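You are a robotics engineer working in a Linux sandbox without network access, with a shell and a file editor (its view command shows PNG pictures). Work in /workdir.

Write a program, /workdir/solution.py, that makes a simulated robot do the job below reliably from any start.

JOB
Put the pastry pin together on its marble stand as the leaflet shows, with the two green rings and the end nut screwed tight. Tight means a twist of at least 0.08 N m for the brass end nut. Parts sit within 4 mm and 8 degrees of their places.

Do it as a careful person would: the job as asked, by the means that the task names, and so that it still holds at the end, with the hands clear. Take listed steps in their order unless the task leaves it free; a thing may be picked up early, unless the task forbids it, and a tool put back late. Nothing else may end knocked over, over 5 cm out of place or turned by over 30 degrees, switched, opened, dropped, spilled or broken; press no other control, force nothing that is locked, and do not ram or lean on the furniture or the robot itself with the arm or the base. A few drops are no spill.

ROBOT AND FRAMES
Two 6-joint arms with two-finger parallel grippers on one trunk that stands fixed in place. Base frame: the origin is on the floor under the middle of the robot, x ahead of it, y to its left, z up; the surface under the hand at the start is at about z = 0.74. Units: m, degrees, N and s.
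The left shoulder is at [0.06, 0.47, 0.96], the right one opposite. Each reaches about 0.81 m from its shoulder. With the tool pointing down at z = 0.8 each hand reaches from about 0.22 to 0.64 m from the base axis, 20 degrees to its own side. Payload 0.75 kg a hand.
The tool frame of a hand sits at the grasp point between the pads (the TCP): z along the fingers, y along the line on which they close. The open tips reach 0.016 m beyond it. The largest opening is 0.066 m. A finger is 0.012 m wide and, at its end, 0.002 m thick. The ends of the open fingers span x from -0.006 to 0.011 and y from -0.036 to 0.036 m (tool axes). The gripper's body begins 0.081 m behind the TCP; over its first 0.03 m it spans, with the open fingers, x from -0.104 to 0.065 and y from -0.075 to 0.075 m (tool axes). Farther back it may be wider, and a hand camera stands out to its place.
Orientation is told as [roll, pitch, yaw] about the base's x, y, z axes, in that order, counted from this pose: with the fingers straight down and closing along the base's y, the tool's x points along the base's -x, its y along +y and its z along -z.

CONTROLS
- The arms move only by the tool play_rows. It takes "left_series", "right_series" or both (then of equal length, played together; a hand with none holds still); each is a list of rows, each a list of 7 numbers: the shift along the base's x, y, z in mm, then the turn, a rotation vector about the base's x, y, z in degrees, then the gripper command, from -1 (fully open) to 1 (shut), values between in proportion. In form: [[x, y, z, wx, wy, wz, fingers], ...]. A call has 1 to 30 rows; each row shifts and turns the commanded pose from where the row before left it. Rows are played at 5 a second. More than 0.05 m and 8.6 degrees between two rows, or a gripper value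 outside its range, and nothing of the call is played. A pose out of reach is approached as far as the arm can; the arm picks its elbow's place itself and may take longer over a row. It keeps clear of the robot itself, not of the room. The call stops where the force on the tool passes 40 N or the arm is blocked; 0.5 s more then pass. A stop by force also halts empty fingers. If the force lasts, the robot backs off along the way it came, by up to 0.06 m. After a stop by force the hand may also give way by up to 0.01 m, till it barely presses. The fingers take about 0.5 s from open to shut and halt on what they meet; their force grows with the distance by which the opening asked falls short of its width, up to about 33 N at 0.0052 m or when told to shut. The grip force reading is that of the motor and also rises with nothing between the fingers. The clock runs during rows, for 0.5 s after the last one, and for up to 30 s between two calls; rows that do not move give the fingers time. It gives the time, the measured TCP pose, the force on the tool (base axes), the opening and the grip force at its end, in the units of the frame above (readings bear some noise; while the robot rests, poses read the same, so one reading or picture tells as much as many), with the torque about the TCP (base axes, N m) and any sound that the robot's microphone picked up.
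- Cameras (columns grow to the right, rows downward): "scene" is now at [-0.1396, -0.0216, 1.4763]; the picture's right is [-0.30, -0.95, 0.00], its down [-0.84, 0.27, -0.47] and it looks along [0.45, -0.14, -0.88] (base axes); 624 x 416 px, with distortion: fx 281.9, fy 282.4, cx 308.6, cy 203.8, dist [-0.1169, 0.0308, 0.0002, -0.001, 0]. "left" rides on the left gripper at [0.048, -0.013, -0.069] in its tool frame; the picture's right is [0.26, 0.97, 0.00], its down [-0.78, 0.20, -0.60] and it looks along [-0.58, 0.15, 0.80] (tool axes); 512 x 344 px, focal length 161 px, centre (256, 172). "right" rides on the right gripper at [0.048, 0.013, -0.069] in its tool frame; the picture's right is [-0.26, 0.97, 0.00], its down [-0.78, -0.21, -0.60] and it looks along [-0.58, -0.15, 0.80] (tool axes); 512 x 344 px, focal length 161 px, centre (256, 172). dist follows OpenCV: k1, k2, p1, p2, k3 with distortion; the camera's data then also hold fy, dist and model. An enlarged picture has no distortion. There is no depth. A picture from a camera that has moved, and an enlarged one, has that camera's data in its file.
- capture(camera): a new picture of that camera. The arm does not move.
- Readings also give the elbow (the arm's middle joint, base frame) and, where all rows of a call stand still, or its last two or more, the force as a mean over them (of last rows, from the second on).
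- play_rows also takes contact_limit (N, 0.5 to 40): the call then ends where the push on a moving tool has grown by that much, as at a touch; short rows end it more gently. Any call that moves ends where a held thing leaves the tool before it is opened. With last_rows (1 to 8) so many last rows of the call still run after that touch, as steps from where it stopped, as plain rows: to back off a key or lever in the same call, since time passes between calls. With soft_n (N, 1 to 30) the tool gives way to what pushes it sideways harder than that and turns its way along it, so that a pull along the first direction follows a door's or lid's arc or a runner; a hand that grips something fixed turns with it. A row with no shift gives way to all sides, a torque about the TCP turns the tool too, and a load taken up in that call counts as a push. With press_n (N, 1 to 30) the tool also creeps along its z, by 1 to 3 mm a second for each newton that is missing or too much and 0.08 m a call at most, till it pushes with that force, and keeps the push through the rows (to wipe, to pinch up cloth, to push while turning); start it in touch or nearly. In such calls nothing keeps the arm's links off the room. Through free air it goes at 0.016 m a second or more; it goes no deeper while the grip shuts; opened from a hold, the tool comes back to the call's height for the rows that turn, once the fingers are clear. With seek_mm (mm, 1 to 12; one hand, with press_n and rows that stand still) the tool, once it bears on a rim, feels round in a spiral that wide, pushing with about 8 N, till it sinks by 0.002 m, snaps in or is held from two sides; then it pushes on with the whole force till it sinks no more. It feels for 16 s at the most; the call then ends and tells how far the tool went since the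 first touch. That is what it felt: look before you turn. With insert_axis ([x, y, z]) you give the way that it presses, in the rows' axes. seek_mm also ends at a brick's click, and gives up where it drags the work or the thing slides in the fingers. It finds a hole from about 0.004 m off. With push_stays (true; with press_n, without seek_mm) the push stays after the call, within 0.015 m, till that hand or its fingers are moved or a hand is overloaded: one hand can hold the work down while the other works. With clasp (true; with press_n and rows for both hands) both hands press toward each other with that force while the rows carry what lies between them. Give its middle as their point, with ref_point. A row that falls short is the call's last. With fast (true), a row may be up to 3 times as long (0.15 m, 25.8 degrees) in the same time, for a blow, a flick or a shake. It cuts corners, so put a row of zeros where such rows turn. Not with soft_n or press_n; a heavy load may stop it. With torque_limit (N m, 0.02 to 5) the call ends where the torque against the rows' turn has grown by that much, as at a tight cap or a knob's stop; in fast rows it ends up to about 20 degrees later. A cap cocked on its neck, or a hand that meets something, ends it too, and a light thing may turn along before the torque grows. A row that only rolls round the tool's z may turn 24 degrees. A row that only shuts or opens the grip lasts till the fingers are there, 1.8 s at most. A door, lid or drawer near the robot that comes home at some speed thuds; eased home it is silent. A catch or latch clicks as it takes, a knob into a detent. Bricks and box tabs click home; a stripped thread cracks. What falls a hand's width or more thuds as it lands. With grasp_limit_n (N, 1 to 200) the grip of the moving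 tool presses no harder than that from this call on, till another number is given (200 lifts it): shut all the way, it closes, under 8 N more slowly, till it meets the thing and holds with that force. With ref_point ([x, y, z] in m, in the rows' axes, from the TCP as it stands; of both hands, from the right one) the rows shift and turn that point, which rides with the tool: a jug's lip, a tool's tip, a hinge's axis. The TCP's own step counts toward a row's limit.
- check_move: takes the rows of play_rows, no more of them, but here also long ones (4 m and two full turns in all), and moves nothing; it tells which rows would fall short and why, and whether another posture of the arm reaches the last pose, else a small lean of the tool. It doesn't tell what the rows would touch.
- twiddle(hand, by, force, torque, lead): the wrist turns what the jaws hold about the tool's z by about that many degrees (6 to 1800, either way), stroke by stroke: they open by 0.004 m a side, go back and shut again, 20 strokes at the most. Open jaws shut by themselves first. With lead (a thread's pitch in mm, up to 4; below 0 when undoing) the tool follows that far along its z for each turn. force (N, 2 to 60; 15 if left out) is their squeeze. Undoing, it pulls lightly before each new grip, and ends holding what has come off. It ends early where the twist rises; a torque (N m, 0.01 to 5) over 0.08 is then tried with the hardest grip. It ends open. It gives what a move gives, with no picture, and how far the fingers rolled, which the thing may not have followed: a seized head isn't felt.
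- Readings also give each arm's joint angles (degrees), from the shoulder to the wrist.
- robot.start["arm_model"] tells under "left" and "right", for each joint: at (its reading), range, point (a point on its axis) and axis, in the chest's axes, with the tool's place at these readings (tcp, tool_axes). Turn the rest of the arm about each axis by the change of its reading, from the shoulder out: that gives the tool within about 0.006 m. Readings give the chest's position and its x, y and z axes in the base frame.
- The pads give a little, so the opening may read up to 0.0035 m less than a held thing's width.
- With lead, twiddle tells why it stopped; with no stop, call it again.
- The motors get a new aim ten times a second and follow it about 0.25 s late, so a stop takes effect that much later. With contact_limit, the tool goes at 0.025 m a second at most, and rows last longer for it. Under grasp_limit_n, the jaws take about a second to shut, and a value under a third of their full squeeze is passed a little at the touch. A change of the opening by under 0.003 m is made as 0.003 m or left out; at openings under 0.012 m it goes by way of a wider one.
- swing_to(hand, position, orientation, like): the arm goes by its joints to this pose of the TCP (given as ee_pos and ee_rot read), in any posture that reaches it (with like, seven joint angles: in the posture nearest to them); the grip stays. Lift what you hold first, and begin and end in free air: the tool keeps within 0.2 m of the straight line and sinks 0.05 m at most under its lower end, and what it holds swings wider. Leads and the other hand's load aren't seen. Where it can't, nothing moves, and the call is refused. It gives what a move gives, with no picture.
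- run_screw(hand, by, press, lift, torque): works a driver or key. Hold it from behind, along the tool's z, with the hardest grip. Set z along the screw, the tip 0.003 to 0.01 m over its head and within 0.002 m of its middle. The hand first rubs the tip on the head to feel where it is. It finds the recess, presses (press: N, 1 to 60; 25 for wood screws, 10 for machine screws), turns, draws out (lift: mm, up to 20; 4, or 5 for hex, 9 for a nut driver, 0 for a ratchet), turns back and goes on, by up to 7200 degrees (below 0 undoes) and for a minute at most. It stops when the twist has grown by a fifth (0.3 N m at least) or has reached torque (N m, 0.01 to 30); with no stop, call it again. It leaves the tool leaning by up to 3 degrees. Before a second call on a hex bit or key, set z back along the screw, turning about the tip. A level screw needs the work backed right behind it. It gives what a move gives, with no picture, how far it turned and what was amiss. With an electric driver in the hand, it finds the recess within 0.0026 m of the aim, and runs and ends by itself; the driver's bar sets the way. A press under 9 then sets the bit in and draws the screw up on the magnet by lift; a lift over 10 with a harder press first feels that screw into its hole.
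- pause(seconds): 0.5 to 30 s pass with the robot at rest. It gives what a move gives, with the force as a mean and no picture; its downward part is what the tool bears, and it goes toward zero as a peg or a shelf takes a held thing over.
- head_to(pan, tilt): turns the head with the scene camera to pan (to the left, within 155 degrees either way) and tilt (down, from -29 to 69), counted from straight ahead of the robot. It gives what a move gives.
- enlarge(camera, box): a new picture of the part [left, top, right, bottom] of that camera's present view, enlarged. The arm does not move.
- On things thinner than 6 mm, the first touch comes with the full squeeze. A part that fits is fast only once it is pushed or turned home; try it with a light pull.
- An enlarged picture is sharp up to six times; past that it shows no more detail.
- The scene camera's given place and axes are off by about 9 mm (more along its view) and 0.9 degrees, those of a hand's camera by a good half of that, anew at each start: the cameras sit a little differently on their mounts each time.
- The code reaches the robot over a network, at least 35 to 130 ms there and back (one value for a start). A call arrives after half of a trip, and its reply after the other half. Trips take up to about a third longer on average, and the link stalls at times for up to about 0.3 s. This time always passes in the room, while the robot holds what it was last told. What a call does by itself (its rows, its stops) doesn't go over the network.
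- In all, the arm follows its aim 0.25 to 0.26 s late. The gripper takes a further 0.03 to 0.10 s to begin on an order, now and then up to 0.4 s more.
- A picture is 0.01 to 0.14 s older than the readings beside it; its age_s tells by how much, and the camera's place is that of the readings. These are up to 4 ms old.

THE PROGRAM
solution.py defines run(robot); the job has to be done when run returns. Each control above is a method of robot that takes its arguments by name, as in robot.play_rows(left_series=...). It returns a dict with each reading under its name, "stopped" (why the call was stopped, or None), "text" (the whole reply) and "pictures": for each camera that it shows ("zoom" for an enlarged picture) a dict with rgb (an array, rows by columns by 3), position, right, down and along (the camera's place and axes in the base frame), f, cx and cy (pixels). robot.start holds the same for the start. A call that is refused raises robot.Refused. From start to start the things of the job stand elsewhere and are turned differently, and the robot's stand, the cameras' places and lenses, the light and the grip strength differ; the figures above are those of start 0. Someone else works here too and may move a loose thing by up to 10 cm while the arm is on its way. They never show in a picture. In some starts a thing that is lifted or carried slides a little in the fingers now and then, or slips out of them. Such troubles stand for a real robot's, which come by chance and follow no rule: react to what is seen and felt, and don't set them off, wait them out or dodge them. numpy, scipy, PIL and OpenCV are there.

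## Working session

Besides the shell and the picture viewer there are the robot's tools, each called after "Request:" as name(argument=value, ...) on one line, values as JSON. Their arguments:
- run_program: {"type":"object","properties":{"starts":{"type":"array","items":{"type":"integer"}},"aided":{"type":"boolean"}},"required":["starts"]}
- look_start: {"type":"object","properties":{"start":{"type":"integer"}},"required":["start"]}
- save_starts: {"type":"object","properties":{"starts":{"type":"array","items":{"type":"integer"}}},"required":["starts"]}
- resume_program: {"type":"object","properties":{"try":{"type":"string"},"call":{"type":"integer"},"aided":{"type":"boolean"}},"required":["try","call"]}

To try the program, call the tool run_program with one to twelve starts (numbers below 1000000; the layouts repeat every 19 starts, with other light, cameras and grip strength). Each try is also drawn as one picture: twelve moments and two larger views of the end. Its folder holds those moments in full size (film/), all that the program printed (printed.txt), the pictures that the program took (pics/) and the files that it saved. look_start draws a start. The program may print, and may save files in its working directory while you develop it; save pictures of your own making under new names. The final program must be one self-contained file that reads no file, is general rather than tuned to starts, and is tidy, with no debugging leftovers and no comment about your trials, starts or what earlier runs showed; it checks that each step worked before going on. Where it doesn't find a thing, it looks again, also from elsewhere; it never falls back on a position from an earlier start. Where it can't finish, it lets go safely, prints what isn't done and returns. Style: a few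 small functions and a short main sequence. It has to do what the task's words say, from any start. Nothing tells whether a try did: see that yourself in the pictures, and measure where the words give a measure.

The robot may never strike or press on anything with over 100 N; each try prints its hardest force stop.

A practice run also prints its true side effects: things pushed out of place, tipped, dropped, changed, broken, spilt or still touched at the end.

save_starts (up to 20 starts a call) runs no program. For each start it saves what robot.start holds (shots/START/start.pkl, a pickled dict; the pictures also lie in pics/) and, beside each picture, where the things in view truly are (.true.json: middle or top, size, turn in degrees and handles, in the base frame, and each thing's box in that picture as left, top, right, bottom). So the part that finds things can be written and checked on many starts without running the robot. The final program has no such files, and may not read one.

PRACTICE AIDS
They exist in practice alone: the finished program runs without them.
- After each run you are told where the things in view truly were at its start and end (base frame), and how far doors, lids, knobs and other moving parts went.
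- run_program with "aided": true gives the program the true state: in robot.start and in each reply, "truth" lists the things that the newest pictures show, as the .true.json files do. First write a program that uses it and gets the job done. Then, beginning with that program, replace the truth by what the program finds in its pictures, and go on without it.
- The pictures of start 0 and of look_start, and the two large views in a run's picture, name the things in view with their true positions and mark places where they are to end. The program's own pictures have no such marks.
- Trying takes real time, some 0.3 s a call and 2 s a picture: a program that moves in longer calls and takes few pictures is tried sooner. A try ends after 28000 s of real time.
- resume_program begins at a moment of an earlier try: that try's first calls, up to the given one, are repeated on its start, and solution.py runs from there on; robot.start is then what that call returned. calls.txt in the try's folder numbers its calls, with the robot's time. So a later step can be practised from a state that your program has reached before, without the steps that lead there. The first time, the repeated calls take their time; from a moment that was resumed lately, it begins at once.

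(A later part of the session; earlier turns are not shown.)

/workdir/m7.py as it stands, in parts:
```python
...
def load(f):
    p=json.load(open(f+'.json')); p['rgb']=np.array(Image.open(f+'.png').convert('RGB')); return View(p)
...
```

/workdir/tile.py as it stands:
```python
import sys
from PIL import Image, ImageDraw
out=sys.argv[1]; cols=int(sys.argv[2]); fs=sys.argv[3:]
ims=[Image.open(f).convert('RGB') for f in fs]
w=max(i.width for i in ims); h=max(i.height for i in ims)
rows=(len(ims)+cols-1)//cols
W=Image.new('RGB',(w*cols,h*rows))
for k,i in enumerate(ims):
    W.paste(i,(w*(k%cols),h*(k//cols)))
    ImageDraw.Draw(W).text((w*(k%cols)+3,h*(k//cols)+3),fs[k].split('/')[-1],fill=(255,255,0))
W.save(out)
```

View /workdir/v/a.png

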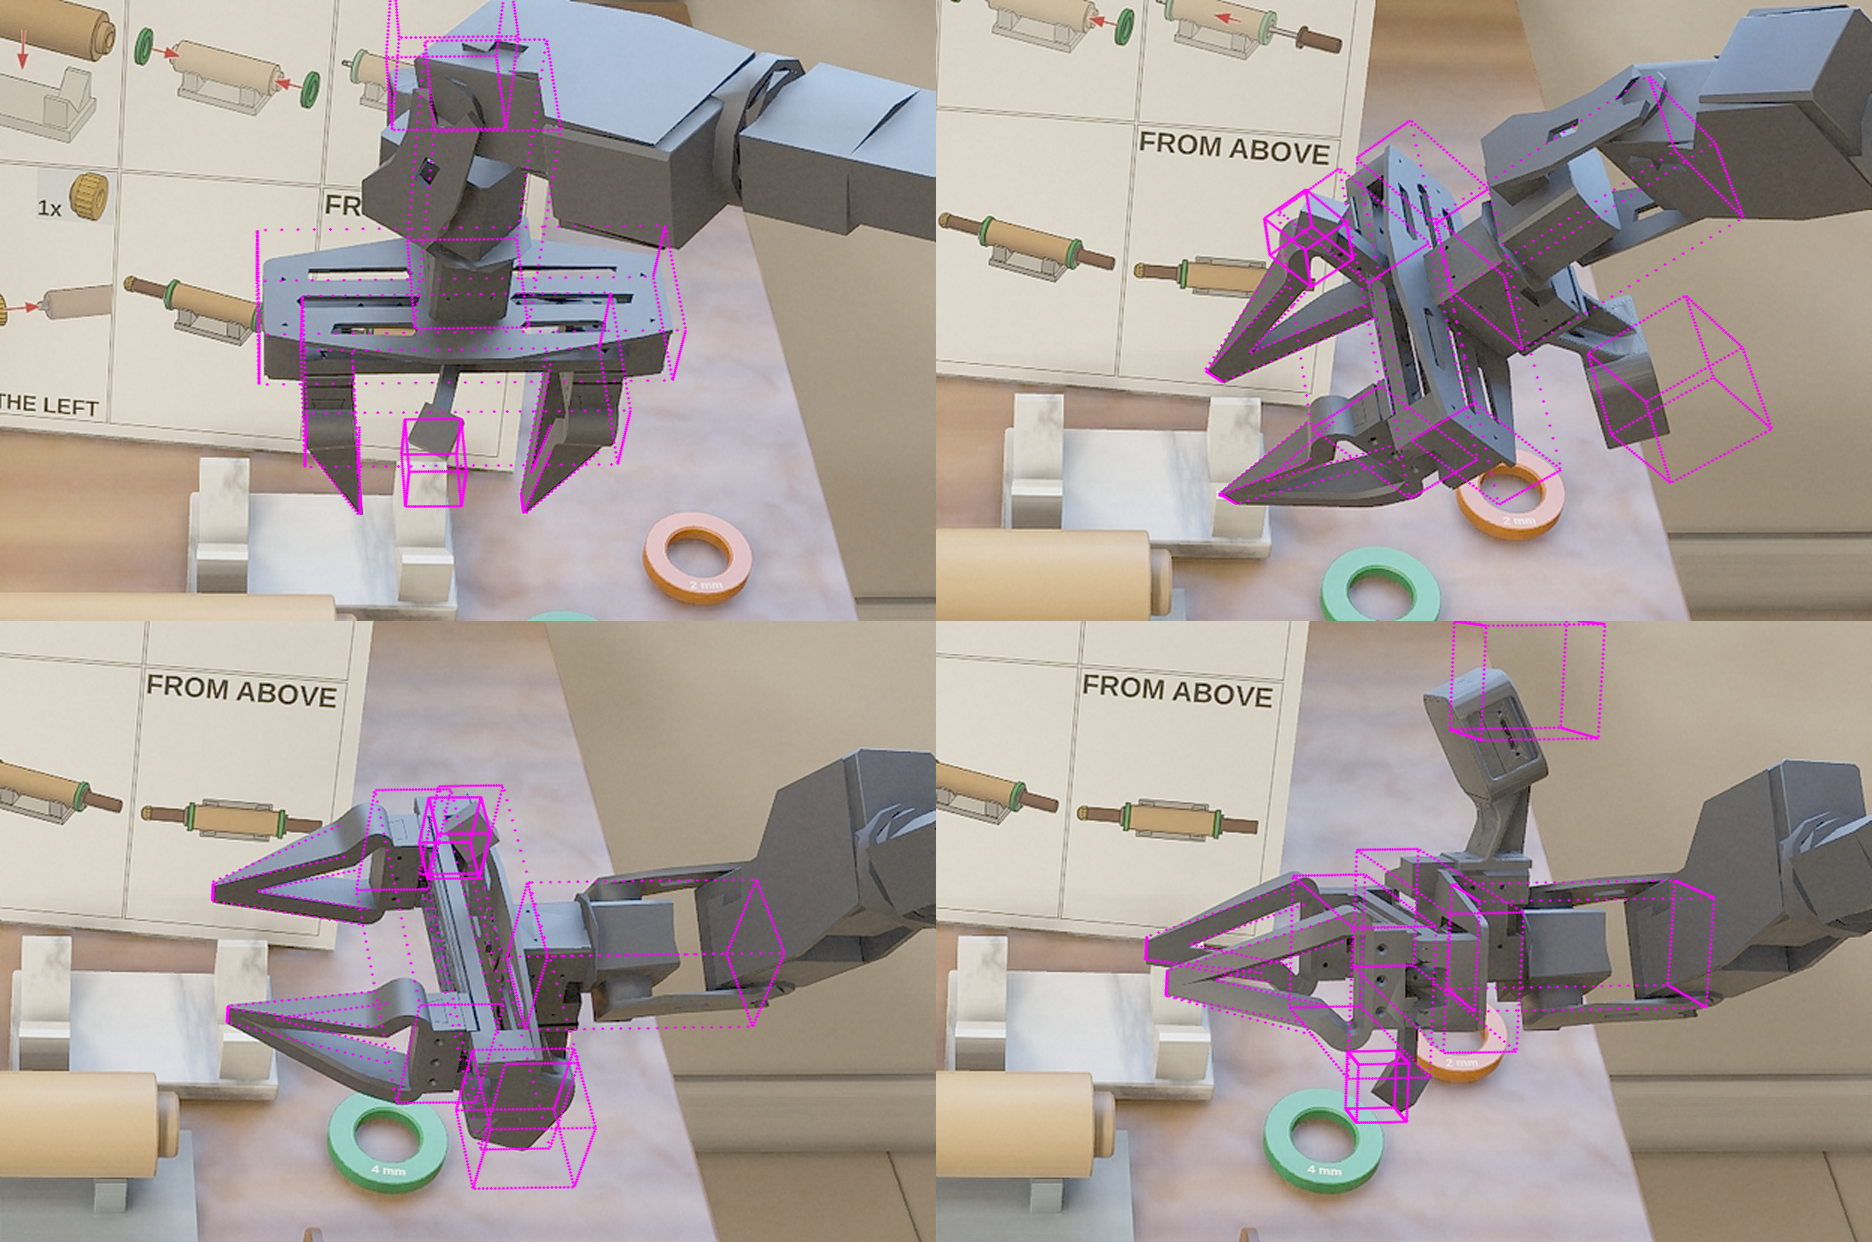

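```bash
cd /workdir; ls; cat base.py; cat vis.py
```

```text
E.pkl
an1.py
base.py
cal.pkl
exp.py
m1.py
m2.py
m3.py
m4.py
m5.py
m6.py
m7.py
pics
runs
shots
solution.py
start0
tile.py
v
vis.py
import numpy as np, pickle
from scipy.spatial.transform import Rotation as Rot
np.set_printoptions(precision=4,suppress=True,linewidth=200)
R0=np.diag([-1.,1,-1])
def unit(v): v=np.asarray(v,float); return v/np.linalg.norm(v)
def rv(v): return Rot.from_rotvec(np.asarray(v,float),degrees=True).as_matrix()
def vr(R): return Rot.from_matrix(R).as_rotvec(degrees=True)
def rpy(a): return Rot.from_euler('xyz',a,degrees=True).as_matrix()@R0
def frame(z,x):
    z=unit(z); x=unit(np.asarray(x,float)-z*(z@x)); return np.column_stack([x,np.cross(z,x),z])
def proj(p, X):
    d=np.asarray(X)-p['position']
    x,y=d@p['right']/(d@p['along']), d@p['down']/(d@p['along'])
    if 'dist' in p:
        k=p['dist']; r2=x*x+y*y; s=1+k[0]*r2+k[1]*r2*r2
        x,y=x*s,y*s
    return np.array([p['cx']+p['f']*x,p['cy']+p.get('fy',p['f'])*y])
class B:
    def __init__(s,robot):
        s.robot=robot; s.r=robot.start; s.g={'left':-1,'right':-1}
        s.cmd={h:s.pose(h) for h in s.g}
        s.T={}
        for t in robot.start.get('truth',[]): s.T.setdefault(t['name'],[]).append(t)
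    def pose(s,h): return np.array(s.r[h+'_ee_pos']),rpy(s.r[h+'_ee_rot'])
    def rows(s,h,rows,**k):
        s.r=s.robot.play_rows(**{h+'_series':[[float(x) for x in r] for r in rows]},**k)
        p,R=s.cmd[h]
        for r in rows: p=p+np.array(r[:3])/1000; R=rv(r[3:6])@R
        s.cmd[h]=(p,R)
        if s.r['stopped']: print('STOP',s.r['stopped'])
        return s.r
    def go(s,h,p,R=None,v=25,w=7,**k):
        p0,Rc=s.cmd[h]
        if R is None: R=Rc
        d=(np.array(p)-p0)*1000; a=vr(R@Rc.T)
        n=int(max(1,np.ceil(np.linalg.norm(d)/v),np.ceil(np.linalg.norm(a)/w)))
        rows=[[*(np.round(d*(i+1)/n,1)-np.round(d*i/n,1)),*(np.round(a*(i+1)/n,2)-np.round(a*i/n,2)),s.g[h]] for i in range(n)]
        for i in range(0,n,30): s.rows(h,rows[i:i+30],**k)
    def err(s,h):
        p,R=s.pose(h); return np.r_[(p-s.cmd[h][0])*1000, vr(R@s.cmd[h][1].T)].round(1)
    def cap(s,c): return s.robot.capture(camera=c)['pictures'][c]
    def zoom(s,c,p,X,w):
        u=proj(p,X); H,W=p['rgb'].shape[:2]; h=w*H/W
        x=min(max(u[0]-w/2,0),W-w); y=min(max(u[1]-h/2,0),H-h)
        return s.robot.enlarge(camera=c,box=[int(x),int(y),int(x+w),int(y+h)])['pictures']['zoom']
J=[0,1,3,4,5,6]
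class Kin:
    def __init__(s,start,h):
        m=start['arm_model'][h]; s.h=h
        C=np.array(start['chest axes']).T; c=np.array(start['chest position'])
        s.at=np.array(m['at'])[J]; s.P=np.array(m['point'])[J]@C.T+c; s.A=np.array([unit(C@a) for a in np.array(m['axis'])[J]])
        s.p=C@m['tcp']+c; s.R=Rot.from_matrix(C@np.array(m['tool_axes']).T).as_matrix()
    def fk(s,q):
        R=np.eye(3); t=np.zeros(3); P=[];A=[]
        for j in range(6):
            P.append(R@s.P[j]+t); A.append(R@s.A[j])
            Q=rv(s.A[j]*(q[j]-s.at[j])); t=t+R@(s.P[j]-Q@s.P[j]); R=R@Q
        p=R@s.p+t; P=np.array(P); A=np.array(A)
        return p,R@s.R,np.vstack([np.cross(A,p-P).T*np.pi/180,A.T]),P
    def ik(s,p,R,q):
        q=np.array(q,float)
        for i in range(60):
            p1,R1,Jm,_=s.fk(q); e=np.r_[p-p1,vr(R@R1.T)]
            d=np.linalg.solve(Jm,e); q+=d*min(1,15/np.abs(d).max())
            if np.abs(d).max()<1e-5: break
        return q
    def read(s,r):
        q=np.array(r[s.h+'_joint angles'])[J]; p=np.array(r[s.h+'_ee_pos']); R=rpy(r[s.h+'_ee_rot'])
        p1,R1,Jm,P=s.fk(q)
        A=np.vstack([Jm[:3]/1e-4,Jm[3:]/0.1,np.eye(6)/0.1]); e=np.r_[(p-p1)/1e-4,vr(R@R1.T)/0.1,np.zeros(6)]
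        return q+np.linalg.lstsq(A,e,rcond=None)[0]
import numpy as np, cv2, pickle
from scipy.spatial.transform import Rotation as Rot
np.set_printoptions(precision=2,suppress=True,linewidth=200)
# all lengths in mm
def unit(v): v=np.asarray(v,float); return v/np.linalg.norm(v,axis=-1,keepdims=True)
def rv(v): return Rot.from_rotvec(np.asarray(v,float),degrees=True).as_matrix()
def vr(R): return Rot.from_matrix(R).as_rotvec(degrees=True)
def pose(p=(0,0,0),R=np.eye(3)):
    T=np.eye(4); T[:3,:3]=R; T[:3,3]=p; return T
def twist(x): return pose(x[:3],rv(x[3:6]))
def untwist(T): return np.r_[T[:3,3],vr(T[:3,:3])]
inv=np.linalg.inv
def apply(T,P): return P@T[:3,:3].T+T[:3,3]
def frame(z,x):
    z=unit(z); x=unit(np.asarray(x,float)-z*(z@x)); return np.column_stack([x,np.cross(z,x),z])
class View:
    def __init__(s,p):
        s.rgb=p['rgb']; s.f=p['f']; s.c=np.array([p['cx'],p['cy']])-.5
        s.T=pose(np.array(p['position'])*1000,Rot.from_matrix(np.column_stack([p['right'],p['down'],p['along']])).as_matrix())
        s.img=cv2.GaussianBlur(np.sqrt(s.rgb.astype(np.float32)+4)*16,(0,0),0.8)
    def pix(s,P): return P[...,:2]/np.maximum(P[...,2:],1)*s.f+s.c
    def ray(s,u): return np.r_[(np.asarray(u,float)-s.c)/s.f,1]
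class Lathe:
    def __init__(s,outer,inner=None):
        s.outer=np.array(outer,float); s.inner=None if inner is None else np.array(inner,float)
    def inside(s,P):
        r=np.hypot(P[...,0],P[...,1]); z=P[...,2]
        m=(z>s.outer[0,0]+.1)&(z<s.outer[-1,0]-.1)&(r<np.interp(z,*s.outer.T)-.1)
        return m if s.inner is None else m&(r>np.interp(z,*s.inner.T)+.1)
    def edges(s,eye):
        P=[];D=[]
        a=np.linspace(0,2*np.pi,48,endpoint=False); c=np.c_[np.cos(a),np.sin(a),0*a]; t=np.c_[-np.sin(a),np.cos(a),0*a]
        for z,r in list(s.outer)+([] if s.inner is None else list(s.inner)):
            P.append(c*r+[0,0,z]); D.append(t)
        d=np.hypot(*eye[:2])
        for (z0,r0),(z1,r1) in zip(s.outer,s.outer[1:]):
            if abs(r0-r1)<1e-6 and z1-z0>3:
                for sg in(1,-1):
                    a=np.arctan2(eye[1],eye[0])+sg*np.arccos(min(1,r0/d))
                    z=np.linspace(z0,z1,26)[1:-1]
                    P.append(np.c_[0*z+r0*np.cos(a),0*z+r0*np.sin(a),z]); D.append(0*P[-1]+[0,0,1])
        return np.vstack(P),np.vstack(D)
def segments(S,n=12):
    t=(np.arange(n)[:,None]+.5)/n
    return np.vstack([np.array(a)+t*(np.array(b)-a) for a,b in S]),np.vstack([0*t+unit(np.array(b)-a) for a,b in S])
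class Stand:
    # axis along z, up along y
    def __init__(s,L=65,W=36,H=9,z0=38,z1=60,w=31,top=43,flat=28,apex=15):
        s.a=(L,W,H,z0,z1,w,top,flat,apex); S=[]
        for y in(0,H):
            q=[(W,y,L),(W,y,-L),(-W,y,-L),(-W,y,L)]; S+=list(zip(q,q[1:]+q[:1]))
        prof=[(-w,H),(-w,top),(-flat,top),(0,apex),(flat,top),(w,top),(w,H)]
        for sg in(1,-1):
            for z in(z0,z1):
                q=[(x,y,sg*z) for x,y in prof]; S+=list(zip(q,q[1:]))
            S+=[((x,y,sg*z0),(x,y,sg*z1)) for x,y in prof[1:-1]]
        s.E=segments(S)
    def edges(s,eye): return s.E
    def inside(s,P):
        L,W,H,z0,z1,w,top,flat,apex=s.a
        x,y,z=abs(P[...,0])+.1,P[...,1]+.1,abs(P[...,2])
        return (y<H)&(x<W)&(z+.1<L)|(z>z0+.1)&(z<z1-.1)&(x<w)&(y<np.interp(x-.2,[0,flat],[apex,top]))
STEPS=np.geomspace(.5,250,50)
def visible(P,scene):
    Q=P[:,None]-unit(P)[:,None]*np.minimum(STEPS,np.linalg.norm(P,axis=1)[:,None]-5)[...,None]
    ok=P[:,2]>5
    for b,T in scene: ok&=~b.inside(apply(inv(T),Q)).any(1)
    return ok
def outline(v,scene):
    P=[];D=[]
    for b,T in scene:
        p,d=b.edges(inv(T)[:3,3]); P.append(apply(T,p)); D.append(d@T[:3,:3].T)
    P=np.vstack(P);D=np.vstack(D); u=v.pix(P); t=unit(v.pix(P+D*.1)-u+1e-9)
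    return P,u,np.c_[-t[:,1],t[:,0]]
def profile(v,u,n,span):
    s=np.arange(-span-1,span+1.5,.5); t=np.c_[n[:,1],-n[:,0]]; a=0
    for k in(-1.5,0,1.5):
        m=((u+k*t)[:,None]+s[:,None]*n[:,None]).astype(np.float32)
        a=a+cv2.remap(v.img,m[...,0],m[...,1],cv2.INTER_LINEAR,borderMode=cv2.BORDER_REPLICATE)/3
    return s[2:-2],np.linalg.norm(a[:,4:]-a[:,:-4],axis=2)/2
def match(v,u,n,span):
    s,g=profile(v,u,n,span)
    peak=(g[:,1:-1]>=g[:,2:])&(g[:,1:-1]>g[:,:-2])
    sc=peak*np.sqrt(g[:,1:-1])*np.exp(-2*(s[1:-1]/span)**2)
    i=sc.argmax(1)+1; k=np.arange(len(u)); a,b,c=g[k,i-1],g[k,i],g[k,i+1]
    return s[i]+.25*np.clip((a-c)/(a-2*b+c-1e-6),-1,1),(sc.max(1)>0)*b**2/(b**2+9)
def fit(views,model,x,sig,spans=(12,8,5,3,2,2),x0=None):
    x=np.array(x,float); x0=x.copy() if x0 is None else x0; sig=np.array(sig,float)
    for span in spans:
        A=[np.diag(1/sig)];B=[(x0-x)/sig]; info=[]
        M=model(x); Md=[model(x+d) for d in np.eye(len(x))*.01]
        for k,v in enumerate(views):
            P,u,n=outline(v,M[k]); H,W=v.rgb.shape[:2]
            ok=(u>3).all(1)&(u<[W-4,H-4]).all(1); ok[ok]=visible(P[ok],M[k])
            u,n=u[ok],n[ok]; d,w=match(v,u,n,span)
            Jm=np.array([((outline(v,m[k])[1][ok]-u)*n).sum(1)/.01 for m in Md]).T
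            info.append((Jm,d,w))
        Jm,d,w=[np.concatenate(z) for z in zip(*info)]; dx=0*x
        for it in range(5):
            ww=w/(1+((d-Jm@dx)/(span/(2 if it==0 else 4)))**2)
            Hs=(Jm.T*ww)@Jm/4+A[0]**2
            dx=np.linalg.solve(Hs,(Jm.T*ww)@d/4+B[0]/sig)
        x=x+dx
    return x,np.sqrt(np.diag(inv(Hs))),float(np.mean(w*(abs(d)<1)))
def draw(v,scene,k=2):
    im=cv2.resize(v.rgb,None,fx=k,fy=k,interpolation=cv2.INTER_CUBIC); P,u,n=outline(v,scene)
    for p in u[visible(P,scene)]:
        if abs(p).max()<5000: cv2.circle(im,tuple(int(a) for a in ((p+.5)*k-.5)*16),int(k*8),(255,0,255),-1,cv2.LINE_AA,4)
    return im
def save(name,ims,cols=2):
    h=max(i.shape[0] for i in ims); w=max(i.shape[1] for i in ims); rows=-(-len(ims)//cols)
    W=np.zeros((h*rows,w*cols,3),np.uint8)
    for k,i in enumerate(ims): W[h*(k//cols):,w*(k%cols):][:i.shape[0],:i.shape[1]]=i
    cv2.imwrite(name,W[...,::-1])
def pnp(v,X,U):
    K=np.array([[v.f,0,v.c[0]],[0,v.f,v.c[1]],[0,0,1]])
    ok,r,t=cv2.solvePnP(np.array(X,float),np.array(U,float),K,None,flags=cv2.SOLVEPNP_SQPNP)
    return pose(t.ravel(),cv2.Rodrigues(r)[0])
def responses(v,grow):
    gx,gy=[cv2.Sobel(v.img,cv2.CV_32F,*d,scale=1/8) for d in((1,0),(0,1))]
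    out=[]
    for a in np.arange(12)*np.pi/12:
        c,s=np.float32(np.cos(a)),np.float32(np.sin(a))
        g=np.maximum(np.linalg.norm(gx*c+gy*s,axis=2)-1.5*np.linalg.norm(gy*c-gx*s,axis=2),0)
        out.append(cv2.GaussianBlur(cv2.dilate(g/(g+4),np.ones((grow,grow))),(0,0),grow/3))
    return out
def seek(v,scenes,R,grow=5):
    maps=[np.pad(m,2*R) for m in responses(v,grow)]; best=(-1,); H,W=v.rgb.shape[:2]
    for k,scene in enumerate(scenes):
        P,u,n=outline(v,scene); ok=(u>-R).all(1)&(u<[W+R-1,H+R-1]).all(1); ok[ok]=visible(P[ok],scene)
        S=np.zeros((2*R+1,2*R+1),np.float32)
        for (x,y),b in zip(np.round(u[ok]).astype(int)+R,np.round(np.arctan2(n[ok,1],n[ok,0])*12/np.pi).astype(int)%12):
            S+=maps[b][y:y+2*R+1,x:x+2*R+1]
        S/=max(ok.sum(),1)
        if S.max()>best[0]: best=(S.max(),k,np.array(np.unravel_index(S.argmax(),S.shape))[::-1]-R)
    return best
def aim(v,scene,du):
    c=np.mean([T[:3,3] for b,T in scene],0); a=unit(c); b=unit(v.ray(v.pix(c)+du))
    return pose(R=rv(np.degrees(np.cross(a,b))))
R0=np.diag([-1.,1,-1])
def tool(r,h): return pose(np.array(r[h+'_ee_pos'])*1000,Rot.from_euler('xyz',r[h+'_ee_rot'],degrees=True).as_matrix()@R0)
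def grid(*axes): return np.stack(np.meshgrid(*axes),-1).reshape(-1,len(axes))
def scores(v,scene,shifts,grow=5):
    key=('m',grow)
    if not hasattr(v,'maps'): v.maps={}
    if grow not in v.maps: v.maps[grow]=np.pad(np.array(responses(v,grow)),((0,0),(1,1),(1,1)),constant_values=.25)
    maps=v.maps[grow]; H,W=v.rgb.shape[:2]
    P,u,n=outline(v,scene); ok=visible(P,scene); P=P[ok]; b=np.round(np.arctan2(n[ok,1],n[ok,0])*12/np.pi).astype(int)%12
    S=np.zeros(len(shifts))
    for p,k in zip(P,b):
        q=np.clip(v.pix(p+shifts)+1.5,0,[W+1,H+1]).astype(int); S+=maps[k,q[:,1],q[:,0]]
    return S/len(P)
class Wire:
    def __init__(s,S,n=20): s.E=segments(S,n)
    def edges(s,eye): return s.E
    def inside(s,P): return np.zeros(P.shape[:-1],bool)
NOM={'right':twist([47.8,12.65,-69.7,-25.67,-33.38,100.8]),'left':twist([47.8,-12.65,-69.7,-31.14,-23.99,72.44])}
FP=np.array([[10.32,.12,15.84],[.48,0,15.41],[4.27,1.58,-2.51],[-20.31,4.96,-50],[21.53,3.62,-38],[14.4,3.46,-45],[-11.31,5.12,-52],[10.01,.79,17],[21.9,21.87,-38]])
def fingers(w,P=FP):
    S=[]
    for sg in(1,-1):
        Q=(P+[0,w/2,0])*[1,sg,1]
        S+=[(Q[a],Q[b]) for a,b in((0,1),(1,3),(0,4),(2,5),(2,6),(7,8))]
    return Wire(S)
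def eye(h,e): return pose(NOM[h][:3,3]+e[:3],rv(e[3:])@NOM[h][:3,:3])
STAND=Stand(65,36,12.7,36,60,32,43.2,27.2,16)
BARREL=Lathe([(-90,13.5),(-88.5,15),(-80.01,15),(-80,24),(80,24),(80.01,15),(88.5,15),(90,13.5)],[(-90,8),(-84,4.4),(84,4.4),(90,8)])
def ax(yaw): return frame([np.cos(np.radians(yaw)),np.sin(np.radians(yaw)),0],[0,0,1])@rv([0,0,-90])
```

View /workdir/start0/pics/000_scene.png

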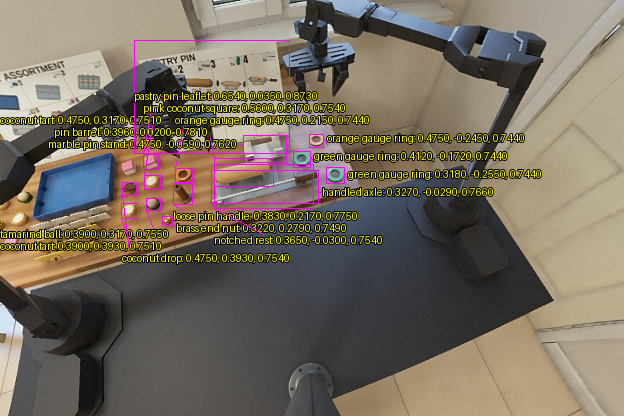

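```bash
cd /workdir; ls v | head -80; cat exp.py; cat m6.py | head -80; ls runs; ls runs/008_start7/pics
```

```text
a.png
b.png
sc0.png
sc1.png
sc2.png
sc3.png
def tilt(head,th):
    hd=np.array([np.cos(np.radians(head)),np.sin(np.radians(head)),0]); t=np.radians(th)
    return frame(hd*np.sin(t)+[0,0,-np.cos(t)],hd*np.cos(t)+[0,0,np.sin(t)])
def run(robot):
    b=B(robot); log=[]
    C={k:np.array(v[0]['centre']) for k,v in b.T.items()}
    robot.head_to(pan=0,tilt=50)
    b.go('left',[0.3,0.45,1.0],R0); b.go('right',[0.3,-0.42,1.0],R0)
    def keep(tag,p): log.append((tag,p,{k:v for k,v in b.r.items() if k not in('pictures','truth')},dict(b.cmd)))
    p=b.cap('scene'); keep('scene',p)
    st=C['marble pin stand']
    keep('sz',b.zoom('scene',p,st+[-.04,0,0],130))
    rng=np.random.default_rng(1)
    for h,sg in(('right',1),('left',-1)):
        K=Kin(robot.start,h)
        p=b.cap(h)
        def view(pos,R):
            q0=K.read(b.r); qc=K.ik(*b.cmd[h],q0); q1=K.ik(np.array(pos),R,qc)
            if np.linalg.norm(K.fk(q1)[0]-pos)>1e-3 or q1[2]<15 or abs(q1[5])>170 or abs(q1[3])>170 or q1[1]>68: print('skip',q1); return
            b.go(h,pos,R)
            cp,cR=b.pose(h); M=np.array([.048,sg*.013,-.069]); 
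            pp=dict(p,position=cp+cR@M,right=cR@[-sg*.26,.97,0],down=cR@[-.78,-sg*.21,-.6],along=cR@[-.58,-sg*.15,.8])
            keep(h,b.zoom(h,pp,st+[-.02,0,0],260))
        b.go(h,[st[0]-.08,st[1]-sg*.1,.95],tilt(sg*90,35))
        for g in(-1,-.3,.4,1):
            b.g[h]=g; b.rows(h,[[0]*6+[g]]*4); keep(h+'f',b.cap(h))
            keep(h+'fz',robot.enlarge(camera=h,box=[156,90,376,238])['pictures']['zoom'])
        b.g[h]=-1
        base=st+[-.05,-sg*.06,.14]
        for k in range(2):
            for d in([.02,0,0],[-.02,0,0]):
                b.go(h,base+d,rv([0,0,d[0]*300])@tilt(sg*90,35)); view(base,tilt(sg*90,35))
        for head in(90,130,90,50,10,-30,-70,-90,-110):
            for k in range(2):
                th=rng.uniform(10,40) if head>0 else rng.uniform(-60,-30) if head<-50 else rng.uniform(-25,0)
                R=rv(rng.uniform(-12,12,3))@tilt(sg*head,th)
                pos=st+[-.06,-sg*(.06 if head>0 else .16),.14]+rng.uniform(-.03,.03,3)*[1,1,.5]
                view(pos,R)
        b.go(h,[0.35,-sg*.3,1.0],tilt(0,0)); b.go(h,[0.3,-sg*.45,1.0],R0)
    pickle.dump((log,robot.start['arm_model'],robot.start['truth']),open('views.pkl','wb'))
from vis import *
import base
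from scipy.optimize import least_squares
D=pickle.load(open('cal.pkl','rb'))
for s,h in((7,'right'),(7,'left'),(12,'right')):
    st=pickle.load(open(f'shots/{s}/start.pkl','rb')); K=base.Kin(st,h)
    d=[x for x in D if x[0]==s and x[1]==h]
    c=np.array([450,-30,750])
    def tau(q):
        p,R,Jm,P=K.fk(q); A=Jm[3:].T
        m=[(2,.8,(P[1]+P[2])/2),(3,.6,(P[2]+P[4])/2),(5,.25,P[4]),(6,.7,p-R[:,2]*.11-R[:,0]*.02)]
        return np.array([sum(mm*9.81*np.cross(x-P[j],[0,0,-1])@A[j] for n,mm,x in m if j<n) for j in range(6)])
    def res(x):
        out=[]
        W=pose(c)@twist(np.r_[x[12:15],0,0,x[15]])@pose(-c)
        for _,_,q,Tt,Tr,r in d:
            p,R,_,_=K.fk(q+x[:6]+x[6:12]*tau(q)); T=pose(p*1000,R)@twist(x[16:22]); U=W@Tt
            out.append(np.r_[U[:3,3]-T[:3,3],vr(U[:3,:3]@T[:3,:3].T)])
        return np.array(out)
    for comp in(1e-4,1):
        sig=np.r_[[3]*6,[comp]*6,.5,.5,.5,.3,[.5]*3,[.3]*3]
        o=least_squares(lambda x:np.r_[(res(x)/[.3,.3,.3,.1,.1,.1]).ravel(),x/sig],np.zeros(22))
        print(s,h,o.x[:6],o.x[6:12],o.x[12:]); print('  rms',res(o.x).std(0),'max',abs(res(o.x)).max(0))
    print(res(o.x)[:4])
002_start10
003_start0
004_start0
005_start0
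006_start0
007_start10
008_start12
008_start7
000_left.json
000_left.png
000_right.json
000_right.png
000_scene.json
000_scene.png
005_scene.json
005_scene.png
006_zoom.json
006_zoom.png
007_right.json
007_right.png
011_right.json
011_right.png
012_zoom.json
012_zoom.png
014_right.json
014_right.png
015_zoom.json
015_zoom.png
017_right.json
017_right.png
018_zoom.json
018_zoom.png
021_right.json
021_right.png
022_zoom.json
022_zoom.png
025_zoom.json
025_zoom.png
028_zoom.json
028_zoom.png
032_zoom.json
032_zoom.png
035_zoom.json
035_zoom.png
037_zoom.json
037_zoom.png
040_zoom.json
040_zoom.png
042_zoom.json
042_zoom.png
044_zoom.json
044_zoom.png
047_zoom.json
047_zoom.png
049_zoom.json
049_zoom.png
051_zoom.json
051_zoom.png
055_left.json
055_left.png
059_left.json
059_left.png
060_zoom.json
060_zoom.png
062_left.json
062_left.png
063_zoom.json
063_zoom.png
065_left.json
065_left.png
066_zoom.json
066_zoom.png
069_left.json
069_left.png
070_zoom.json
070_zoom.png
073_zoom.json
073_zoom.png
076_zoom.json
076_zoom.png
080_zoom.json
080_zoom.png
083_zoom.json
083_zoom.png
085_zoom.json
085_zoom.png
088_zoom.json
088_zoom.png
090_zoom.json
090_zoom.png
092_zoom.json
092_zoom.png
095_zoom.json
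095_zoom.png
097_zoom.json
097_zoom.png
100_zoom.json
100_zoom.png
102_zoom.json
102_zoom.png
104_zoom.json
104_zoom.png
```

```bash
cd /workdir; python3 - <<'E'
import json,glob,pickle,numpy as np
for s in range(19):
    T={}
    for f in glob.glob(f'shots/{s}/pics/*.true.json'):
        j=json.load(open(f))
        L=j if isinstance(j,list) else j.get('things',j)
        if s==0 and not T: print(type(j), (j[0] if isinstance(j,list) else list(j.keys())))
        for t in L:
            c=t.get('centre') or t.get('middle')
            T[(t['name'],round(c[0],3),round(c[1],3))]=t
    out=[]
    for k,t in sorted(T.items()):
        n=k[0]
        if any(w in n for w in('pin','ring','nut','rest','axle')) and 'coconut' not in n:
            out.append(f"{n.split()[-1][:5] if 'ring' not in n else n[:2]}({k[1]*1000:.0f},{k[2]*1000:.0f}"+(f",{t.get('yaw',0):.0f}" if n.split()[-1] in('stand','rest','leaflet') else '')+')')
    print(s,' '.join(out))
E
```

```text
<class 'dict'> ['time_s', 'things']
0 nut(322,279) gr(318,-255) gr(412,-172) axle(327,-29) handl(383,217) stand(475,-59,-92) rest(365,-30,-91) or(475,-245) or(475,215) leafl(654,35,-97) barre(396,20)
1 nut(441,168) gr(376,-294) gr(463,-206) axle(359,-76) handl(380,157) stand(528,-70,-90) rest(397,-79,-95) or(525,-295) or(525,165) leafl(692,-101,-89) barre(431,-32)
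2 nut(467,3) gr(309,-351) gr(460,-235) axle(305,-132) handl(385,137) stand(457,-104,-94) rest(343,-133,-92) or(475,-345) or(475,115) leafl(623,-112,-90) barre(375,-84)
3 nut(394,128) gr(413,-327) gr(495,-184) axle(350,-107) handl(411,181) stand(518,-20,-82) rest(387,-103,-84) or(525,-295) or(525,165) leafl(720,-55,-101) barre(412,-50)
4 nut(384,191) gr(423,-333) gr(519,-259) axle(378,-91) handl(361,119) stand(528,-120,-90) rest(416,-91,-89) or(525,-345) or(525,115) leafl(684,-68,-91) barre(445,-40)
5 nut(487,245) gr(326,-170) gr(485,-54) axle(307,56) handl(312,263) stand(468,91,-95) rest(345,58,-87) or(475,-145) or(475,315) leafl(649,46,-87) barre(372,109)
6 nut(446,137) gr(390,-302) gr(531,-194) axle(355,-71) handl(529,69) stand(525,-62,-88) rest(393,-67,-84) or(525,-295) or(525,165) leafl(710,-70,-96) barre(418,-14)
7 nut(395,187) gr(332,-270) gr(427,-160) axle(295,-42) handl(482,133) stand(449,-35,-90) rest(333,-43,-92) or(475,-245) or(475,215) leafl(671,26,-84) barre(365,5)
8 nut(295,281) gr(377,-261) gr(448,96) axle(293,-40) handl(369,222) stand(458,-37,-75) rest(331,-42,-93) or(475,-245) or(475,215) leafl(648,-34,-83) barre(363,6)
9 nut(551,133) gr(393,-278) gr(499,-125) axle(354,-47) handl(364,246) stand(516,-8,-85) rest(391,-43,-85) or(525,-245) or(525,215) leafl(699,-6,-92) barre(417,9)
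10 nut(502,253) gr(360,-176) gr(519,-72) axle(314,87) handl(396,306) stand(478,80,-90) rest(352,89,-87) or(475,-145) or(475,315) leafl(673,90,-88) barre(379,140)
11 nut(486,127) gr(307,-310) gr(492,-164) axle(319,-38) handl(400,180) stand(473,-15,-91) rest(357,-39,-91) or(475,-245) or(475,215) barre(388,11)
12 nut(453,107) gr(371,-230) gr(471,-153) axle(305,28) handl(410,237) stand(468,-23,-88) rest(343,30,-87) or(475,-245) or(475,215) leafl(670,-45,-88) barre(371,82)
13 nut(362,230) gr(486,-217) gr(542,110) axle(399,-17) handl(452,235) stand(568,-5,99) rest(437,-16,-89) or(575,-195) or(575,265) leafl(747,-33,-94) barre(466,35)
14 nut(427,156) gr(350,-197) gr(409,-93) axle(296,26) handl(305,294) stand(466,27,-84) rest(334,27,-88) or(475,-195) or(475,265) leafl(665,51,-81) barre(362,78)
15 nut(370,279) gr(351,-168) gr(460,-101) axle(359,60) handl(456,267) stand(511,69,-88) rest(397,61,-89) or(525,-195) or(525,265) leafl(702,24,-86) barre(426,111)
16 nut(389,168) gr(359,-321) gr(526,-207) axle(355,-79) handl(449,202) stand(510,4,-92) rest(393,-79,-89) or(525,-295) or(525,165) leafl(679,-75,-90) barre(422,-28)
17 nut(460,223) gr(438,-270) gr(523,-95) axle(349,-30) handl(381,221) stand(519,92,-95) rest(387,-30,-89) or(525,-245) or(525,215) leafl(696,-11,-86) barre(416,21)
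18 nut(298,225) gr(382,-263) gr(404,-159) axle(322,-1) handl(386,252) stand(478,-20,-90) rest(360,2,-85) or(475,-245) or(475,215) leafl(653,-51,-97) barre(386,55)
```

```bash
cd /workdir; python3 tile.py v/a.png 2 runs/008_start7/pics/006_zoom.png runs/008_start7/pics/028_zoom.png runs/008_start7/pics/011_right.png runs/008_start7/pics/076_zoom.png; ls pics start0 start0/*; cat shots/0/pics/000_scene.true.json | head -c 3000
```

```text
pics:

start0:
pics

start0/pics:
000_left.json
000_left.png
000_right.json
000_right.png
000_scene.json
000_scene.png
{"time_s": 0.0, "things": [{"name": "marble pin stand", "centre": [0.475, -0.059, 0.762], "size": [0.13, 0.072, 0.043], "yaw": -92.0, "tilt": 0, "foot_top_z": [0.74, 0.783], "box": [243, 135, 286, 162]}, {"name": "pin barrel", "centre": [0.396, 0.02, 0.781], "size": [0.048, 0.048, 0.18], "yaw": 179.0, "tilt": 90, "foot_top_z": [0.757, 0.805], "box": [214, 158, 273, 186]}, {"name": "green gauge ring", "centre": [0.412, -0.172, 0.744], "size": [0.056, 0.056, 0.009], "yaw": -97.0, "tilt": 0, "foot_top_z": [0.74, 0.749], "box": [293, 151, 310, 167]}, {"name": "green gauge ring", "centre": [0.318, -0.255, 0.744], "size": [0.056, 0.056, 0.009], "yaw": 119.0, "tilt": 0, "foot_top_z": [0.74, 0.749], "box": [326, 167, 344, 183]}, {"name": "handled axle", "centre": [0.327, -0.029, 0.766], "size": [0.038, 0.038, 0.33], "yaw": 85.0, "tilt": 90, "foot_top_z": [0.747, 0.785], "box": [211, 170, 318, 203]}, {"name": "loose pin handle", "centre": [0.383, 0.217, 0.775], "size": [0.038, 0.038, 0.07], "yaw": -93.0, "tilt": 0, "foot_top_z": [0.74, 0.81], "box": [173, 183, 192, 204]}, {"name": "brass end nut", "centre": [0.322, 0.279, 0.749], "size": [0.027, 0.026, 0.018], "yaw": 49.0, "tilt": 0, "foot_top_z": [0.74, 0.758], "box": [162, 216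, 172, 225]}, {"name": "notched rest", "centre": [0.365, -0.03, 0.754], "size": [0.3, 0.108, 0.028], "yaw": -91.0, "tilt": 0, "foot_top_z": [0.74, 0.768], "box": [214, 164, 313, 208]}, {"name": "orange gauge ring", "centre": [0.475, 0.215, 0.744], "size": [0.052, 0.052, 0.009], "yaw": -90.0, "tilt": 0, "foot_top_z": [0.74, 0.749], "box": [175, 168, 192, 182]}, {"name": "tamarind ball", "centre": [0.39, 0.317, 0.755], "size": [0.04, 0.039, 0.03], "yaw": -97.0, "tilt": 0, "foot_top_z": [0.74, 0.77], "box": [146, 198, 160, 210]}, {"name": "orange gauge ring", "centre": [0.475, -0.245, 0.744], "size": [0.052, 0.052, 0.009], "yaw": -90.0, "tilt": 0, "foot_top_z": [0.74, 0.749], "box": [309, 134, 323, 147]}, {"name": "coconut tart", "centre": [0.475, 0.317, 0.751], "size": [0.044, 0.044, 0.022], "yaw": -90.0, "tilt": 0, "foot_top_z": [0.74, 0.762], "box": [144, 175, 160, 189]}, {"name": "pastry pin leaflet", "centre": [0.654, 0.035, 0.873], "size": [0.42, 0.193, 0.265], "yaw": -97.0, "tilt": 0, "foot_top_z": [0.74, 1.005], "box": [134, 40, 289, 153]}, {"name": "coconut tart", "centre": [0.39, 0.393, 0.751], "size": [0.044, 0.044, 0.022], "yaw": -97.0, "tilt": 0, "foot_top_z": [0.74, 0.762], "box": [121, 203, 137, 218]}, {"name": "pink coconut square", "centre": [0.56, 0.317, 0.754], "size": [0.035, 0.035, 0.028], "yaw": -83.0, "tilt": 0, "foot_top_z": [0.74, 0.767], "box": [143, 154, 158, 169]}, {"name": "coconut drop", "centre": [0.475, 0.393, 0.754], "size": [0.042, 0.041, 0.028], "yaw": -90.0, "tilt": 0, "foot_top_z": [0.74, 0.768], "box": [122, 182, 136, 195]}]}
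```

View /workdir/v/a.png

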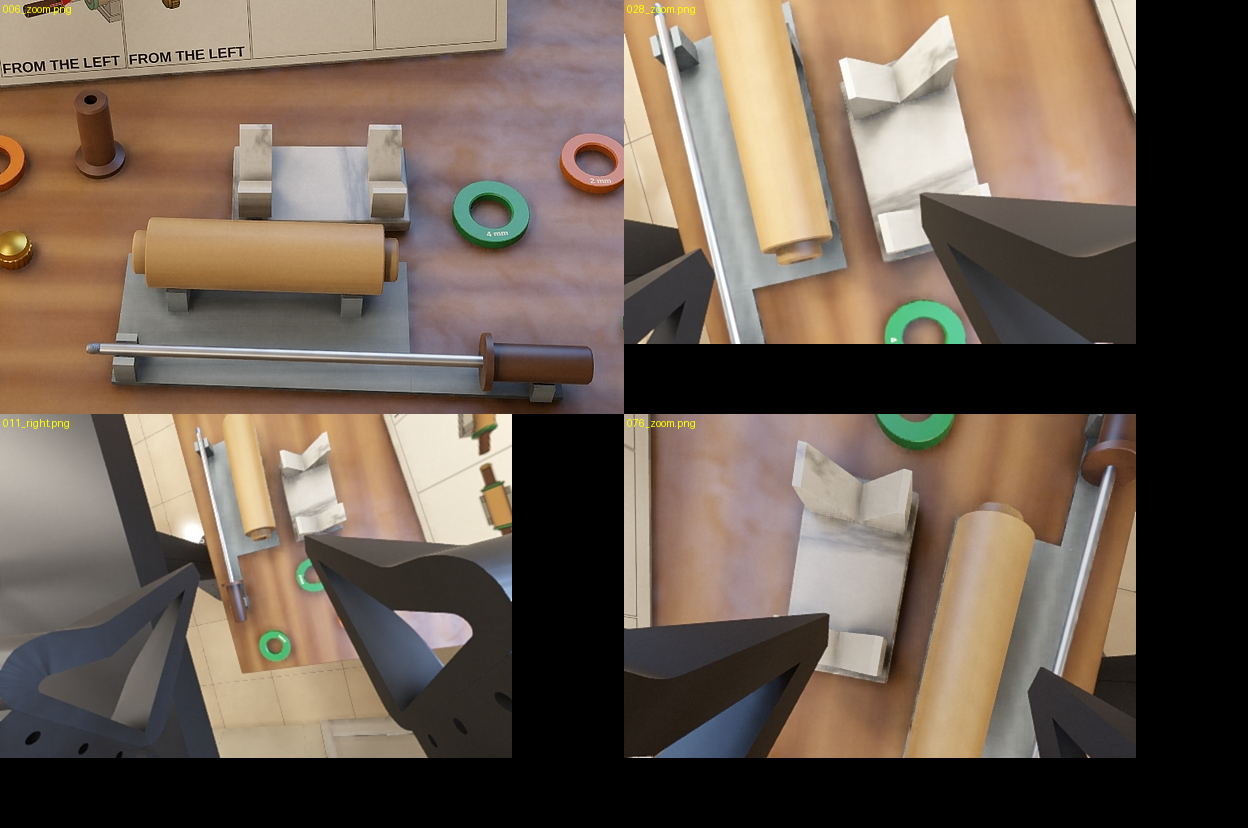

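```bash
cd /workdir; ls runs/002_start10/pics runs/003_start0/pics | head -60; cat runs/002_start10/calls.txt | head -30
```

```text
runs/002_start10/pics:
000_left.json
000_left.png
000_right.json
000_right.png
000_scene.json
000_scene.png
003_scene.json
003_scene.png
004_zoom.json
004_zoom.png
005_zoom.json
005_zoom.png
006_zoom.json
006_zoom.png
007_zoom.json
007_zoom.png
008_zoom.json
008_zoom.png
009_zoom.json
009_zoom.png
010_zoom.json
010_zoom.png
011_zoom.json
011_zoom.png

runs/003_start0/pics:
000_left.json
000_left.png
000_right.json
000_right.png
000_scene.json
000_scene.png
063_scene.json
063_scene.png
064_zoom.json
064_zoom.png
065_right.json
065_right.png
067_scene.json
067_scene.png
068_zoom.json
068_zoom.png
069_right.json
069_right.png
071_scene.json
071_scene.png
072_zoom.json
072_zoom.png
074_scene.json
074_scene.png
075_zoom.json
075_zoom.png
1 2.6 s play_rows
2 3.9 s head_to
3 4.1 s capture
4 4.2 s enlarge
5 4.4 s enlarge
6 4.5 s enlarge
7 4.7 s enlarge
8 4.9 s enlarge
9 5.1 s enlarge
10 5.2 s enlarge
11 5.4 s enlarge
```

```bash
cd /workdir; python3 tile.py v/a.png 2 runs/002_start10/pics/00{4,5,6,7}_zoom.png
```

```text
(no output)
```

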